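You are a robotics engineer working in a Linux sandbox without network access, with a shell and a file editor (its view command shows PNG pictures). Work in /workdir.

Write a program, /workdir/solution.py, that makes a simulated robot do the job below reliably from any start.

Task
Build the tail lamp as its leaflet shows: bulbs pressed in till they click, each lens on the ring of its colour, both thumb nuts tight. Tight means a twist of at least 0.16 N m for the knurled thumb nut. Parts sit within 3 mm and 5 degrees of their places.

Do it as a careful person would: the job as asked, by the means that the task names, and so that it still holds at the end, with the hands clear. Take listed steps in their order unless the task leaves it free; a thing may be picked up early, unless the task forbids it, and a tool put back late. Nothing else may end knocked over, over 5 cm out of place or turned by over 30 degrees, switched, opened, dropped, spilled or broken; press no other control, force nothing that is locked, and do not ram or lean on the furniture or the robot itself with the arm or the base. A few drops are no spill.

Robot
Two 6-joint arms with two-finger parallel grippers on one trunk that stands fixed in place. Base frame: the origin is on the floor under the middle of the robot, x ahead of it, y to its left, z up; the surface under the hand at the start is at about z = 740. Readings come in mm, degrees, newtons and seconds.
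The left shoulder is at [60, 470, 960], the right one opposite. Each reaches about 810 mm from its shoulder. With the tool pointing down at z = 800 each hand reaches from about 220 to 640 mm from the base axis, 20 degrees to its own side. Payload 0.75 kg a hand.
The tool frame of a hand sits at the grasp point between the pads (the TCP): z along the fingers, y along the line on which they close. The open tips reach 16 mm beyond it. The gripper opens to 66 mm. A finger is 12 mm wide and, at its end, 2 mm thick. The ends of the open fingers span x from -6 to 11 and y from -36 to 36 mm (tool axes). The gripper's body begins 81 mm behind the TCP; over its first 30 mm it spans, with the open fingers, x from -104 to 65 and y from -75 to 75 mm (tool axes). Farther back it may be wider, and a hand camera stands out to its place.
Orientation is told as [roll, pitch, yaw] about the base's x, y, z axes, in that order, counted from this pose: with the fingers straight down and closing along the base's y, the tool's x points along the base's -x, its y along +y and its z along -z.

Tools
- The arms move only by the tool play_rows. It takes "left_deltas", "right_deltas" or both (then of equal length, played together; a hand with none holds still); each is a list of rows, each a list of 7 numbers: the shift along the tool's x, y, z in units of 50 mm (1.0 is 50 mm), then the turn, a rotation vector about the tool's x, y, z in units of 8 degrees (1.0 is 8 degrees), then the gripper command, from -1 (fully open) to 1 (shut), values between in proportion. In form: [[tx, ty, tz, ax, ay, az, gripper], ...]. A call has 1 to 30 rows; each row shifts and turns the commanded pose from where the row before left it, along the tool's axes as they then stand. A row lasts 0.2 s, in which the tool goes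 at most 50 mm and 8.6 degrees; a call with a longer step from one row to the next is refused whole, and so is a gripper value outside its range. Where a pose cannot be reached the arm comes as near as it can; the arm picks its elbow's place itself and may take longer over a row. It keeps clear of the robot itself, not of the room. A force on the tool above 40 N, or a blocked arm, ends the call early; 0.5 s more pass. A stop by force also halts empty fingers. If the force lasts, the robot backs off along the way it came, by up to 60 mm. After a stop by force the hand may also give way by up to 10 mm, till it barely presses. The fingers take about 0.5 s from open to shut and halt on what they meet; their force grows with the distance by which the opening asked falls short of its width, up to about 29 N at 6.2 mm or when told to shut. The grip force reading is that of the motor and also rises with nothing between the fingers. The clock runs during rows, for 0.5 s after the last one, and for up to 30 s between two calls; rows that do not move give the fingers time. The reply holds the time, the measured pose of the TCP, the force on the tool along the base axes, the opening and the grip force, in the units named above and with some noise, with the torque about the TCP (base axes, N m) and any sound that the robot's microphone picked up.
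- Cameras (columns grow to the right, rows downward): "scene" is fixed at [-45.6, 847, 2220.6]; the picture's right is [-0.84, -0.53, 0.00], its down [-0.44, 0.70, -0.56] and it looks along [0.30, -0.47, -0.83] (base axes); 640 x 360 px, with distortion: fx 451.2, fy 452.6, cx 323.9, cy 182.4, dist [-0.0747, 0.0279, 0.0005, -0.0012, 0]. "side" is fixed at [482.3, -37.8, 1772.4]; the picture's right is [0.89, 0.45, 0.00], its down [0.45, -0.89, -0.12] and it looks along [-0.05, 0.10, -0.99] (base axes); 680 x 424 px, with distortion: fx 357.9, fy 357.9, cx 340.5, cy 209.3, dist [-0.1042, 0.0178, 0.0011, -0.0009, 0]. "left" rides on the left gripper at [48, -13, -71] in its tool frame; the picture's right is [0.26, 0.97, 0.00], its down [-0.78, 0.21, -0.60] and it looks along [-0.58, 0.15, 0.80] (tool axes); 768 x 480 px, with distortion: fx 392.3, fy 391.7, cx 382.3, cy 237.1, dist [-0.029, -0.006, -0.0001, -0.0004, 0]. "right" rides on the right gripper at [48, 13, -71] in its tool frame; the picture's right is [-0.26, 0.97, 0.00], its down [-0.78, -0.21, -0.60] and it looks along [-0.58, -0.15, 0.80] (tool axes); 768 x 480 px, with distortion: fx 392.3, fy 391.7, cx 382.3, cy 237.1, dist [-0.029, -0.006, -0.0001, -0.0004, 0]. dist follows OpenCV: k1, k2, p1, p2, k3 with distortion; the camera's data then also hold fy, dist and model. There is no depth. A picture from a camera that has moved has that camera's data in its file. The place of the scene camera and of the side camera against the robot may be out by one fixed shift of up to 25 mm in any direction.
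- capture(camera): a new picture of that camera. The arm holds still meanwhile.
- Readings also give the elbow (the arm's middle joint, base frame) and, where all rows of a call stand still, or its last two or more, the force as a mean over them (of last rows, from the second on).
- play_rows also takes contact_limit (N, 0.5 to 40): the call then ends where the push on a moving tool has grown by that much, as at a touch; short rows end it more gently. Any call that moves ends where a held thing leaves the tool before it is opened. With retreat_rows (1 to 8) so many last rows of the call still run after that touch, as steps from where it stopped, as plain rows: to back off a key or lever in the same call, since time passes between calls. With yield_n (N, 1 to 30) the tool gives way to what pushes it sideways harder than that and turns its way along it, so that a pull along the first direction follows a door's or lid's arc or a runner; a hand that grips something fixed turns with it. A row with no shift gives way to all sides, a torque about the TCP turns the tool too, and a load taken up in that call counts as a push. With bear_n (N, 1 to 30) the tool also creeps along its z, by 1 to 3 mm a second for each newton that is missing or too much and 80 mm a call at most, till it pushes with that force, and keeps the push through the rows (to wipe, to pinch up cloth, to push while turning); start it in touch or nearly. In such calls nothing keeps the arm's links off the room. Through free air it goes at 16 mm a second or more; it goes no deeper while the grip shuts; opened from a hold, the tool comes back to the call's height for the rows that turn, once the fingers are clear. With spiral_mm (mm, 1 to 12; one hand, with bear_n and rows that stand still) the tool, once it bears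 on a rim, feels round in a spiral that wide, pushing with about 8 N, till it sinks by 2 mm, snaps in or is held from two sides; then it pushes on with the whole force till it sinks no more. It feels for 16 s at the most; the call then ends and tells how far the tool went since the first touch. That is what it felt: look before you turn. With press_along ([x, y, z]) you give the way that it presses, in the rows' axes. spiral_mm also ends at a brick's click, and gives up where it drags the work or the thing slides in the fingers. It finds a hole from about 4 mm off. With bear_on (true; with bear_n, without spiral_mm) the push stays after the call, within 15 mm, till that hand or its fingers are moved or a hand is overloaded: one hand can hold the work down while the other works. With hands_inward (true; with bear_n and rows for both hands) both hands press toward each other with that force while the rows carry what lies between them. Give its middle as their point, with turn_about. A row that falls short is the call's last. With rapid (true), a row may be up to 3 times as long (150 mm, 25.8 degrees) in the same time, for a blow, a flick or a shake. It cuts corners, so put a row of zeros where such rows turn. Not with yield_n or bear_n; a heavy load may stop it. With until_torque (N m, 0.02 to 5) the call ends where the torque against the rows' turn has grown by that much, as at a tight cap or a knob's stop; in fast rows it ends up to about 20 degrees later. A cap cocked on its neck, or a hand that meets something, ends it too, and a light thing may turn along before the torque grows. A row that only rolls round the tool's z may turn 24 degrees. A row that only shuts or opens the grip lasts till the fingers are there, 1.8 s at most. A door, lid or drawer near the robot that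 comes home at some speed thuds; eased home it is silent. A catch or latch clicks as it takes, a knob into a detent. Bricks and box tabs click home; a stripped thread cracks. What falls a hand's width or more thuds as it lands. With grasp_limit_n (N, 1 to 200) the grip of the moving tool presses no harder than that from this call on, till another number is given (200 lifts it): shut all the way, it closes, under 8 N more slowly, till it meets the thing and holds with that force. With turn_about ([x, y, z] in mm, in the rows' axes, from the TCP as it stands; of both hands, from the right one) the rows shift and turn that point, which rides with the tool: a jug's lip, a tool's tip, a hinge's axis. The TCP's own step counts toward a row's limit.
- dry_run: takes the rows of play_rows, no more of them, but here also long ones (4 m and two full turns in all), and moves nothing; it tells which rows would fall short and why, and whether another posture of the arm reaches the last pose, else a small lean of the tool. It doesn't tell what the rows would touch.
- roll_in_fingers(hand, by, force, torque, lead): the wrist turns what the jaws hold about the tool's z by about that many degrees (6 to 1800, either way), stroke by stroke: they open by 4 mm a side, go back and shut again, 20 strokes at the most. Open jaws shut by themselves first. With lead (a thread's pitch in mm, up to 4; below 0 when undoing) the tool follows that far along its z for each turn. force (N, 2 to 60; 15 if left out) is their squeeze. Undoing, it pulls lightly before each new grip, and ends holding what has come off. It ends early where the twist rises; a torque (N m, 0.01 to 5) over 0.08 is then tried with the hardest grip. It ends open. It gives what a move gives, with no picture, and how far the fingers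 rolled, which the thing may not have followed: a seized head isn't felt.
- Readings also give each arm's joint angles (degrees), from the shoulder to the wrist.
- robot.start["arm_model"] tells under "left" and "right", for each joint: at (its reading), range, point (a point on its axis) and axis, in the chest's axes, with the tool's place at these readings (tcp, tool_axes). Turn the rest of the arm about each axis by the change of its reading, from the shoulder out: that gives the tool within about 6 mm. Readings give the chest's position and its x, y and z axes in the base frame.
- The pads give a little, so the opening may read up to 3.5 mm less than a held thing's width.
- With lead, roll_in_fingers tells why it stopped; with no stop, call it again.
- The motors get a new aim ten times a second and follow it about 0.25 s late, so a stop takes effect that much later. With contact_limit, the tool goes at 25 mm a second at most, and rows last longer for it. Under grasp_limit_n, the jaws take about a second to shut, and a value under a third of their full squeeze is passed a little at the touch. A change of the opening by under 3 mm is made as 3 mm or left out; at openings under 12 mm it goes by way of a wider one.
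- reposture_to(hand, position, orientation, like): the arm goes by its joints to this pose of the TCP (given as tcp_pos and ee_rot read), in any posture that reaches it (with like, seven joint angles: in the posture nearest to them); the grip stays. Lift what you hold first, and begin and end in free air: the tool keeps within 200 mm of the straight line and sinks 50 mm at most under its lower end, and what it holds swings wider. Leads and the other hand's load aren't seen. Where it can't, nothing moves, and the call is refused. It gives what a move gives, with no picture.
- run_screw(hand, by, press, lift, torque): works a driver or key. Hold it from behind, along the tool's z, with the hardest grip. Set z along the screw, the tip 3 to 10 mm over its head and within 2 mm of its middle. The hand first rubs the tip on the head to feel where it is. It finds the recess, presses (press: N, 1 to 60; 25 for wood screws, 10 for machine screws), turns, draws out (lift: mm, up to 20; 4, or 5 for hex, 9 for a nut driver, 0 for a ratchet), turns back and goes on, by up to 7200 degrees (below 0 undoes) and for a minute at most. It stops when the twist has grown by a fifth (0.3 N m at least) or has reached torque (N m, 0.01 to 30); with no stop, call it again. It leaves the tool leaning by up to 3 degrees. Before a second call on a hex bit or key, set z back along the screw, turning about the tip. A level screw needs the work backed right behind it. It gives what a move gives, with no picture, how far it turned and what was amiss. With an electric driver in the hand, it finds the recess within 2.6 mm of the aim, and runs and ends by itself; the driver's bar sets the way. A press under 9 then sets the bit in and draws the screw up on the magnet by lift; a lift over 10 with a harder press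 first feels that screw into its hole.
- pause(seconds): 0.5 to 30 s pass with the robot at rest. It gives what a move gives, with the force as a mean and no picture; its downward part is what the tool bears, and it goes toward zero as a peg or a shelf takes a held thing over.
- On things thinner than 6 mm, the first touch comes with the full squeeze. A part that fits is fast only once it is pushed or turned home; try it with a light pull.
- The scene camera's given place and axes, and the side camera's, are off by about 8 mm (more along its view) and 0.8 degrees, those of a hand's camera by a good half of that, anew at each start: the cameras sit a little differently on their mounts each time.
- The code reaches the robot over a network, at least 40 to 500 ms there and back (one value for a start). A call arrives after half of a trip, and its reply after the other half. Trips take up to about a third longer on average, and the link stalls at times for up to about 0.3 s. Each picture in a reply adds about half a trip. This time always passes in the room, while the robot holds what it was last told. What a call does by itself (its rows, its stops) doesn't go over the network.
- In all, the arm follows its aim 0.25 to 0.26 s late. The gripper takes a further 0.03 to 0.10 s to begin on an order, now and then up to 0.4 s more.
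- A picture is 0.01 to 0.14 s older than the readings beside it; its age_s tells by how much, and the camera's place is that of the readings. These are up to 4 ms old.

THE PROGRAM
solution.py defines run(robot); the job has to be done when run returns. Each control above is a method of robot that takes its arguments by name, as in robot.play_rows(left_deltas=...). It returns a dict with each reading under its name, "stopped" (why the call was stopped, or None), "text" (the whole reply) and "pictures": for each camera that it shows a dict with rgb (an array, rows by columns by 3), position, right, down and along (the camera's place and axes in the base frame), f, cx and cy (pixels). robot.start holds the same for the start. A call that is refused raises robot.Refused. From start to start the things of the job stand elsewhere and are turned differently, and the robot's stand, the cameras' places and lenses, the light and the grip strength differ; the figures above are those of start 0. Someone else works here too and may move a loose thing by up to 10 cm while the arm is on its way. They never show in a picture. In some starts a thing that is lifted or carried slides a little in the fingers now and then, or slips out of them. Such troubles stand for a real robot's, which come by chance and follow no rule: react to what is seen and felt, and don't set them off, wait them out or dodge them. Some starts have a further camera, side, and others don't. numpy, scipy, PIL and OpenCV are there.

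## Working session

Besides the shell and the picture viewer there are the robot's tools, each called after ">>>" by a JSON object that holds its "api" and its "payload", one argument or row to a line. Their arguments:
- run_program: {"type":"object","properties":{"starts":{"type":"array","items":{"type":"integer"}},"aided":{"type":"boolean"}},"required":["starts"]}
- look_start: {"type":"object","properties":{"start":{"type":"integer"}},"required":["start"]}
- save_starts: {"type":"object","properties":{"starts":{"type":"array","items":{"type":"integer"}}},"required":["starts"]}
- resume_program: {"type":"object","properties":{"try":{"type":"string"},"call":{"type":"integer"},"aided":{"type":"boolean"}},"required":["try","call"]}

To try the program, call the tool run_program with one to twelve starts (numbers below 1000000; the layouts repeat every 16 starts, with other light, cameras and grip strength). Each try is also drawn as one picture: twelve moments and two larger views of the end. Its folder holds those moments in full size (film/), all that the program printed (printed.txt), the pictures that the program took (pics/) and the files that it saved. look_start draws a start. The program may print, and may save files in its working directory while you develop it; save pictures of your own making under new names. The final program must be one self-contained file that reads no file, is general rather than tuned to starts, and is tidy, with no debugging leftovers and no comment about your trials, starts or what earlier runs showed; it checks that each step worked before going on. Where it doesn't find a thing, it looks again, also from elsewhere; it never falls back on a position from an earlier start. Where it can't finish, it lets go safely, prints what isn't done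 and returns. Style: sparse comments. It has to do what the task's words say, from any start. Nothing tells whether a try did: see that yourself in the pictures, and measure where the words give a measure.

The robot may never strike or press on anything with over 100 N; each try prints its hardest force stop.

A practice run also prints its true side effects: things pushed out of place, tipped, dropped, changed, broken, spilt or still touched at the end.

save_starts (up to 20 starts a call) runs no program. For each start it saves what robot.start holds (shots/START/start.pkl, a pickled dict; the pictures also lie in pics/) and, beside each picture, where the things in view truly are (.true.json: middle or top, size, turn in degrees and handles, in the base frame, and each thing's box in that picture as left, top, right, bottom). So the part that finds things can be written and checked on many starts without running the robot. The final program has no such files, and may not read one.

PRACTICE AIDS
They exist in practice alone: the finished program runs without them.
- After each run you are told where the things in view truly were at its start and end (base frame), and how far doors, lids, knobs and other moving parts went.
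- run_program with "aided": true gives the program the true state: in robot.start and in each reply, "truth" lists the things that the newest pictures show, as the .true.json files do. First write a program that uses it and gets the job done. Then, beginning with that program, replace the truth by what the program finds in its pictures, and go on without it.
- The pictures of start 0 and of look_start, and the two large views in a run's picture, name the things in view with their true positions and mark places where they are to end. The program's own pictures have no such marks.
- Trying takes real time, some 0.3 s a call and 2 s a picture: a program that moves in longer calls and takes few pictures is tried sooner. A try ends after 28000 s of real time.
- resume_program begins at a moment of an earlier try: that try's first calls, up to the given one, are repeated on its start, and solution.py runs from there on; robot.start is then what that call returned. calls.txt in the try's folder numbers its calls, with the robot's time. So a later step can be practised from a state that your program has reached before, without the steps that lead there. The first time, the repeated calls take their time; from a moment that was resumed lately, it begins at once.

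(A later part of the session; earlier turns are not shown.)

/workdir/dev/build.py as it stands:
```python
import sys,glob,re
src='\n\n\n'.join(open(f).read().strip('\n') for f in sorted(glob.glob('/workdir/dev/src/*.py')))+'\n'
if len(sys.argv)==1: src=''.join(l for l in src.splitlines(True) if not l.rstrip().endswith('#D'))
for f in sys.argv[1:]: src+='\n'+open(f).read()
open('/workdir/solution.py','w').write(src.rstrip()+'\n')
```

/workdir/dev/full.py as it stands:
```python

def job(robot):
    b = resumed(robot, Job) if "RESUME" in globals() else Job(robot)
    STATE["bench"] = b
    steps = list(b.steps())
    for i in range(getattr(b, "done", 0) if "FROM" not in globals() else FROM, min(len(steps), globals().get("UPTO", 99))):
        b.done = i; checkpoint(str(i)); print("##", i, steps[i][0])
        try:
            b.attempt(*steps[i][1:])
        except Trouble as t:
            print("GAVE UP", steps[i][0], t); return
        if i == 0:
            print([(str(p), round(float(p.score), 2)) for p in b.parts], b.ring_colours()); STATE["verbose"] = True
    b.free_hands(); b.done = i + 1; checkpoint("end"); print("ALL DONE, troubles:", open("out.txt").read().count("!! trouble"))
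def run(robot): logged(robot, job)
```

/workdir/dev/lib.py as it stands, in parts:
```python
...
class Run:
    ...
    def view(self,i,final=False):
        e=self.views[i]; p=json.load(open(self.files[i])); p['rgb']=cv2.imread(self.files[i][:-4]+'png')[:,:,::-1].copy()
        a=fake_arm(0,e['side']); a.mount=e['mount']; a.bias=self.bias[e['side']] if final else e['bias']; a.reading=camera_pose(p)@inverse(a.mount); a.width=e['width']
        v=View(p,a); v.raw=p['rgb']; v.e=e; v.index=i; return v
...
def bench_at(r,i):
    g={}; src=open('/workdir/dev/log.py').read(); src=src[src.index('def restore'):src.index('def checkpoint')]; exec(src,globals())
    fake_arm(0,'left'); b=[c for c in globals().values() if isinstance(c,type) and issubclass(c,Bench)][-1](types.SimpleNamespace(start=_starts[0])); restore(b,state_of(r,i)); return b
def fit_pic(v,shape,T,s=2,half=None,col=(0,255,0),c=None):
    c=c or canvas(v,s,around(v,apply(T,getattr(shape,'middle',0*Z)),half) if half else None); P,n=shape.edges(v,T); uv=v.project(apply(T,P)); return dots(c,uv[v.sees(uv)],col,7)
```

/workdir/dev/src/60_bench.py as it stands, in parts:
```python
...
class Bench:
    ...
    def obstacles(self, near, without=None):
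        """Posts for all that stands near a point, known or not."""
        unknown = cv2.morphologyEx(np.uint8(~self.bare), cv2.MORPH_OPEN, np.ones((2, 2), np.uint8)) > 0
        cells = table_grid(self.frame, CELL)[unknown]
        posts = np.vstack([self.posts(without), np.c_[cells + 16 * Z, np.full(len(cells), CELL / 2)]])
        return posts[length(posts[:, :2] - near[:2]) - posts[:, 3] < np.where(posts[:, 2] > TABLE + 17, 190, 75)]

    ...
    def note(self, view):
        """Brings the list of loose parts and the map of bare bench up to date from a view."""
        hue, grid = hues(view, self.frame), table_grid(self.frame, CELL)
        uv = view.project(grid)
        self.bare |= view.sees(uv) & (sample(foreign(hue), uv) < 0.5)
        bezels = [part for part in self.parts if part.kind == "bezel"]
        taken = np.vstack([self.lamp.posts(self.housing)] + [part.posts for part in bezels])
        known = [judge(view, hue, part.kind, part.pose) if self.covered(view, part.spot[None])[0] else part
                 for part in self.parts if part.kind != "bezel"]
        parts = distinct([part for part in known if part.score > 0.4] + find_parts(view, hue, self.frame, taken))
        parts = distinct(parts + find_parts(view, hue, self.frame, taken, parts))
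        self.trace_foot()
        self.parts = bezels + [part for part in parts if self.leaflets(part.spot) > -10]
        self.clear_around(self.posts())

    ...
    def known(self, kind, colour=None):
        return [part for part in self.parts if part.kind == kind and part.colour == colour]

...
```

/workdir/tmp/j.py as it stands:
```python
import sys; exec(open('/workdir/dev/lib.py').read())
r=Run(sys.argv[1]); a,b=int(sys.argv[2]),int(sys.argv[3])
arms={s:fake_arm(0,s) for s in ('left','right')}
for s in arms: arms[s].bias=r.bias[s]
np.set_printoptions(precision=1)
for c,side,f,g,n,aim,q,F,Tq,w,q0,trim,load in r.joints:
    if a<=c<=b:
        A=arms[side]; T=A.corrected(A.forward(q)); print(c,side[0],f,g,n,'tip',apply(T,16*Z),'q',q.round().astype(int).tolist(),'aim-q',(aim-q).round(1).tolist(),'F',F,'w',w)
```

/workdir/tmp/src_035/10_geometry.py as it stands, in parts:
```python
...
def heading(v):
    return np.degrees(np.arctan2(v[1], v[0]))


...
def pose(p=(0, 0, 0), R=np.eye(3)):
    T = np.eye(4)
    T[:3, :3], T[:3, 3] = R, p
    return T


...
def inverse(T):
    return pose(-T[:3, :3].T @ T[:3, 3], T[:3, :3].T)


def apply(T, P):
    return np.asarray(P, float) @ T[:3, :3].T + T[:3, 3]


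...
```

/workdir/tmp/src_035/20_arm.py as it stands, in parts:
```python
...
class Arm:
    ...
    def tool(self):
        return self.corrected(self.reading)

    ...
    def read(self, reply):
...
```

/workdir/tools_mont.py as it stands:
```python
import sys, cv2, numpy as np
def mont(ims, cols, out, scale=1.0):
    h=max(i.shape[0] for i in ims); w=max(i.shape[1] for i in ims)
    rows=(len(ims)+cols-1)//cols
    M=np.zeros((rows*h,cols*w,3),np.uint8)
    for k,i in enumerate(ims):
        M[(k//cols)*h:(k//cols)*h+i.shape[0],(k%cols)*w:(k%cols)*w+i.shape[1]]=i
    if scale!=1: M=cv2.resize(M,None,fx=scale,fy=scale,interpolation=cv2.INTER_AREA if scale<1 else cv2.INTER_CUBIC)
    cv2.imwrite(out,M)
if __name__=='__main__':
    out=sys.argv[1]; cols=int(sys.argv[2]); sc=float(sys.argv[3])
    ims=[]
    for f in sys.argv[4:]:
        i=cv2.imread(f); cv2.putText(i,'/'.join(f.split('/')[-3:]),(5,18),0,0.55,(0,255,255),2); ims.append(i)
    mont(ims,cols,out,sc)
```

```bash
cd /workdir && sed -i 's/self.leaflets(part.spot) > -10/self.leaflets(part.spot) > 12/' dev/src/60_bench.py; grep -B12 -A22 "!! trouble" runs/035_start81/out.txt | cut -c1-150; echo ------; grep -B10 -A22 "!! trouble" runs/035_start91/out.txt | cut -c1-190; echo; grep -h -A2 "look_at_load insert" runs/03[35]*/out.txt | grep -o " lamp [0-9.]*" | sort -k2 -n | head -8 | tr '\n' ' '
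```

```text
   grasp error [-0.52  0.15  0.23  0.14  0.06 -0.17] [ 0.3  1.  -1.3]
   width 18.7 [1.36 0.51 0.04]
  view 72 c257 r look_at_load put_down
   refit [0.85, 0.84, 0.84, 0.84]   in hand 0.85 [-0.1   1.05  0.34 -0.19 -0.08 -0.19]
   down [ 1.26  0.48  6.29  0.22 -0.13 -0.06] [1.  1.2 0.9]
   down [ 1.16  0.27  2.44  0.14 -0.08 -0.15] [0.2 0.1 1.4]
   down [ 1.22  0.82  1.03  0.32 -0.17 -0.14] [ 0.2 -1.6  5.8]
  view 73 c266 l take fit_bulb
   spot bulb None 0.0 0.93 [ 3.3  -0.39  0.  ]
  view 74 c268 l take fit_bulb
   spot bulb None 0.0 0.98 [-0.27  0.26  0.  ]
   grasp error [ -2.44   0.72 -10.03   0.3    0.25  -0.44] [-3.9  6.7 21. ]
!! trouble: the fingers did not get round the bulb
  view 75 c276 r find_lamp attempt
   refit [0.96]   lamp 0.96 [ 2.14  2.09 -0.13  0.01 -0.03  0.26]
   plans [(2.4, 0.92)]
  view 76 c279 l take fit_bulb
   spot bulb None 0.0 0.99 [0.19 0.18 0.  ]
  view 77 c281 l take fit_bulb
   spot bulb None 0.0 0.97 [ 0.11 -0.02  0.  ]
   grasp error [ 0.18 -0.1  -0.11  0.32  0.09  0.1 ] [-0.2 -1.9 -0.4]
   width 4.3 [ 1.27 -2.44 -0.07]
   meeting 29.94356301404773 56.96202961531753 [330.   0. 960.] [ 0.43 -0.75  0.5 ]
  view 78 c287 l look_at_load pass_over
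   refit [0.84, 0.84, 0.84, 0.83]   in hand 0.84 [ 0.03  0.2  -0.22  5.88  0.59  0.16]
  view 79 c290 r pass_over fit_bulb
   refit [0.76]   seen 0.76 [-0.49 -0.06  0.15 -0.31  0.57 -0.13]
  view 80 c292 r pass_over fit_bulb
   refit [0.76]   seen 0.76 [ 0.22  0.19  0.7   0.21  0.24 -0.91]
   width 18.7 [-1.11 -0.81 -0.2 ]
  view 81 c303 r look_at_load approach
   refit [0.9]   in hand 0.9 [ 0.07 -0.53 -0.24 -0.92 -1.39  0.99]
   refit [0.8]   lamp 0.8 [ 0.01 -0.39  0.08  0.03 -0.02 -0.09]
  view 82 c306 r look_at_load insert
   refit [0.97]   in hand 0.97 [ 0.   -0.03  0.14 -0.    0.48  0.12]
------
== checkpoint 10 call 378 view 91 clock 588.7
## 10 bezel
   plan 5.4 left 15.000000000427665
  view 91 c381 l take fit_bezel
   refit [0.9]   spot bezel None 0.9 0.9 [ 0.68  0.51 -0.01]
  view 92 c383 l take fit_bezel
   refit [0.72, 0.86]   spot bezel None 0.86 0.86 [ 0.45 -1.81 -0.44]
   grasp error [ 0.04 -0.68 -0.95 -0.27  0.08  0.37] [ 1.3 -0.9 -1.2]
   width 29.3 [ 1.24 -0.74  0.99]
   [388] play_rows stopped: stopped in row 5 (left hand): the held thing left the tool; the commanded pose is now the measured one
!! trouble: the left arm was stopped: stopped in row 5 (left hand): the held thing left the tool; the commanded pose is now the measured one
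  view 93 c395 l find_lamp attempt
   refit [0.83]   lamp 0.83 [-0.12  0.06 -0.48  0.02 -0.02  0.15]
  view 94 c397 l find_bezel fit_bezel
   plan 5.4 left 15.000000000427692
  view 95 c399 l take fit_bezel
   refit [0.93]   spot bezel None 0.93 0.93 [ 0.23  0.35 -0.13]
  view 96 c401 l take fit_bezel
   refit [0.78, 0.82]   spot bezel None 0.82 0.82 [ 0.35 -0.67 -0.34]
   grasp error [-0.93  0.   -0.79 -0.21  0.76 -0.06] [ 2.9 -1.8 -0.8]
   width 29.4 [ 2.98 -1.62  0.17]
  view 97 c410 r hoist_bezel fit_bezel
   refit [0.93]   lamp 0.93 [ 0.36 -0.14  0.22 -0.02 -0.01 -0.2 ]
  view 98 c412 r watch_bezel hoist_bezel
   watch 0.93 1 [1.48 0.55 0.25 0.51 0.28 0.19] [76.98 75.69]
  view 99 c414 r watch_bezel hoist_bezel
   watch 0.92 1 [ 0.09  0.09 -0.38  0.26 -0.03 -0.26] [100.33  96.55]
  view 100 c416 r watch_bezel joined
   watch 0.92 1 [-0.59 -0.94 -0.19  0.35 -0.26  0.14] [101.26 103.67]
  view 101 c418 r watch_bezel joined
   watch 0.85 1 [-0.93  0.43 -0.69  0.17  0.   -0.04] [102.18 104.57]
  view 102 c420 r watch_bezel joined
   watch 0.83 1 [-0.35 -0.08  0.33  0.26 -0.08 -0.02] [101.93 104.71]

 lamp 0.23  lamp 0.29  lamp 0.35  lamp 0.35  lamp 0.57  lamp 0.67  lamp 0.69  lamp 0.7 
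```

```bash
cd /workdir && grep -A2 "look_at_load insert" runs/03[35]*/out.txt | grep -B2 " lamp 0.[1-5]" | cut -c1-170; python - <<'E'
exec(open('/workdir/dev/lib.py').read())
r=Run('035_start81'); ims=[]
for i in (73,74,76,77):
    v=r.view(i); b=bench_at(r,i+1 if i!=77 else i); p=b.known('bulb')[0]; c=fit_pic(v,p.shape,p.pose,s=1); ims.append(c[0]); print(i,p.spot,heading(p.pose[:3,2]),apply(inverse(v.tool),p.pose[:3,3]),v.tool[:3,2],v.width)
mont(ims,2,'tmp/a.png',0.75)
E
python tmp/j.py 035_start81 267 274
```

```text
runs/035_start83/out.txt:  view 91 c331 r look_at_load insert
runs/035_start83/out.txt-   refit [0.78, 0.8, 0.81, 0.78]   in hand 0.81 [ 0.15  0.25 -0.22 -0.15 -0.45 -0.07]
runs/035_start83/out.txt-   refit [0.57, 0.53, 0.34, 0.33]   lamp 0.57 [ 0.37 -0.18 -0.2   0.    0.   -1.13]
--
runs/035_start89/out.txt:  view 83 c340 r look_at_load insert
runs/035_start89/out.txt-   refit [0.94]   in hand 0.94 [-0.01  0.1  -0.11 -0.48  0.3  -0.01]
runs/035_start89/out.txt-   refit [0.1, 0.07, 0.23, 0.29]   lamp 0.29 [29.45 32.17 -1.14 -0.05 -0.34  2.81]
--
runs/035_start95/out.txt:  view 84 c330 r look_at_load insert
runs/035_start95/out.txt-   refit [0.93]   in hand 0.93 [ 0.   -0.08 -0.01 -0.65  0.17  0.04]
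runs/035_start95/out.txt-   refit [0.05, 0.07, 0.15, 0.35]   lamp 0.35 [42.37 21.68 -2.61 -0.48 -0.36  6.66]
--
runs/035_start95/out.txt:  view 85 c337 r look_at_load insert
runs/035_start95/out.txt-   refit [0.93]   in hand 0.93 [-0.03 -0.04 -0.   -0.14  0.16  0.03]
runs/035_start95/out.txt-   refit [0.03, 0.15, 0.14, 0.23]   lamp 0.23 [36.81 21.69 -0.06 -0.79  0.14  0.65]
--
runs/035_start95/out.txt:  view 86 c345 r look_at_load insert
runs/035_start95/out.txt-   refit [0.94]   in hand 0.94 [-0.01 -0.02  0.02 -0.17  0.08  0.06]
runs/035_start95/out.txt-   refit [0.07, 0.35, 0.25, 0.24]   lamp 0.35 [-2.62  7.45 -0.78 -0.06 -0.08 -1.69]
73 [291.01  41.03 740.  ] -120.78104835768194 [ 2.25 -5.45 78.63] [-0.    0.01 -1.  ] 26.4
74 [290.74  41.28 740.  ] -118.20343922693384 [ 3.2   2.2  30.47] [ 0. -0. -1.] 26.4
76 [290.93  41.47 740.  ] -117.88508281093523 [ 5.81 -2.82 80.89] [ 0.21 -0.1  -0.97] 25.9
77 [290.93  41.47 740.  ] -117.88508281093523 [ 4.95 -1.12 31.76] [ 0.21 -0.12 -0.97] 25.9
267 l move take 3 tip [304.1  61.5 764.7] q [60, 39, 87, -1, 53, 119] aim-q [-0.0, -0.3, 1.0, 0.0, -0.9, -0.1] F [ 0.6 -1.1  1.6] w 26.4
269 l move reach 3 tip [304.5  61.7 752. ] q [60, 40, 87, -1, 51, 122] aim-q [0.1, 0.8, 1.2, 0.1, -1.9, 0.0] F [-3.9  6.7 21. ] w 24.7
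270 l free_hands attempt 1 tip [304.5  61.7 752. ] q [60, 40, 87, -1, 51, 122] aim-q [0.1, 0.8, 1.2, 0.1, -1.9, 0.0] F [-4.1  6.9 20.6] w 24.7
271 l set_opening let_go 3 tip [303.2  62.2 752.7] q [60, 40, 87, 0, 51, 122] aim-q [0.1, 0.9, 1.2, -0.0, -2.3, 0.0] F [-0.8  0.7  1.4] w 36.0
272 l move let_go 6 tip [303.4  62.5 823.4] q [60, 33, 85, 0, 61, 122] aim-q [0.1, -2.1, 0.6, -0.0, -0.7, 0.1] F [ 0.  -0.3 -2.5] w 36.0
273 l move travel 17 tip [288.7 388.7 996.6] q [20, -20, 119, 0, 79, 0] aim-q [-0.3, -1.3, 1.1, -0.1, -0.7, -0.5] F [ 2.8 -1.   0.9] w 36.0
274 r free_hands attempt 1 tip [ 288.9 -386.7  996.4] q [19, -24, 123, 2, 80, 1] aim-q [-0.5, -0.9, 0.2, -0.2, 0.6, -0.1] F [2.5 1.1 0.9] w 29.5
```

View /workdir/tmp/a.png

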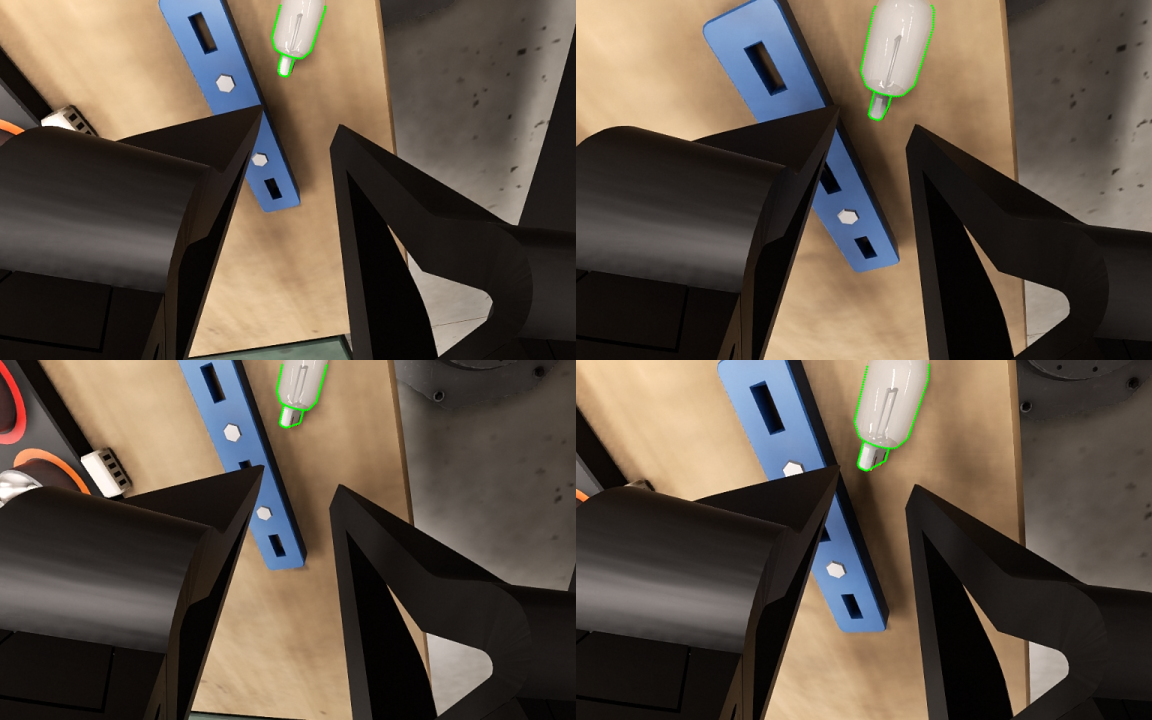

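```bash
cd /workdir && sed -i 's|np.full(len(cells), CELL / 2)|np.full(len(cells), CELL)|' dev/src/60_bench.py; (seq 0 15 | OMP_NUM_THREADS=1 timeout 270 xargs -P2 -I{} python tmp/mc.py {} 32 20 > tmp/mc.txt 2>&1); awk '{print $3,$NF}' tmp/mc.txt | sort | uniq -c; grep "FAIL\|weak" tmp/mc.txt;  (seq 0 15 | OMP_NUM_THREADS=1 timeout 290 xargs -P2 -I{} python tmp/mc.py {} 32 6 > tmp/mc2.txt 2>&1); awk '{print $3,$NF}' tmp/mc2.txt | sort | uniq -c; grep "FAIL\|weak" tmp/mc2.txt
```

```text
     88 bulb ok
     36 bulb relay
    117 lens ok
     11 lens relay
     71 nut ok
     57 nut relay
    117 reflector ok
      8 reflector relay
      1 bulb FAIL
     87 bulb ok
     40 bulb relay
    109 lens ok
     19 lens relay
     69 nut ok
     59 nut relay
      1 reflector FAIL
    120 reflector ok
      6 reflector relay
      1 reflector weak
3 17 bulb [148. 246.] [648. 201.] 93 -99.0 -5.1 23 FAIL
10 28 reflector [172. 389.] [625. 409.] -159 -2.4 -2.4 15 weak
12 16 reflector [163. 173.] [641.  52.] -135 -99.0 -99.0 9 FAIL
```

```bash
cd /workdir && python dev/mock.py 2>&1 | tail -3; python dev/build.py dev/log.py dev/full.py; cp -r dev/src tmp/src_036
```

```text
1 19 ; 2 36 ; 3 51 ; 4 86 ; 5 113 ; 6 140 ; 7 158 ; 8 177 ; 9 194 ; 10 222 ; 11 244 ; 12 328 ; 13 344 ; 14 428 ; 15 428 ; ok
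4 47 ; 5 74 ; 6 101 ; ok
```

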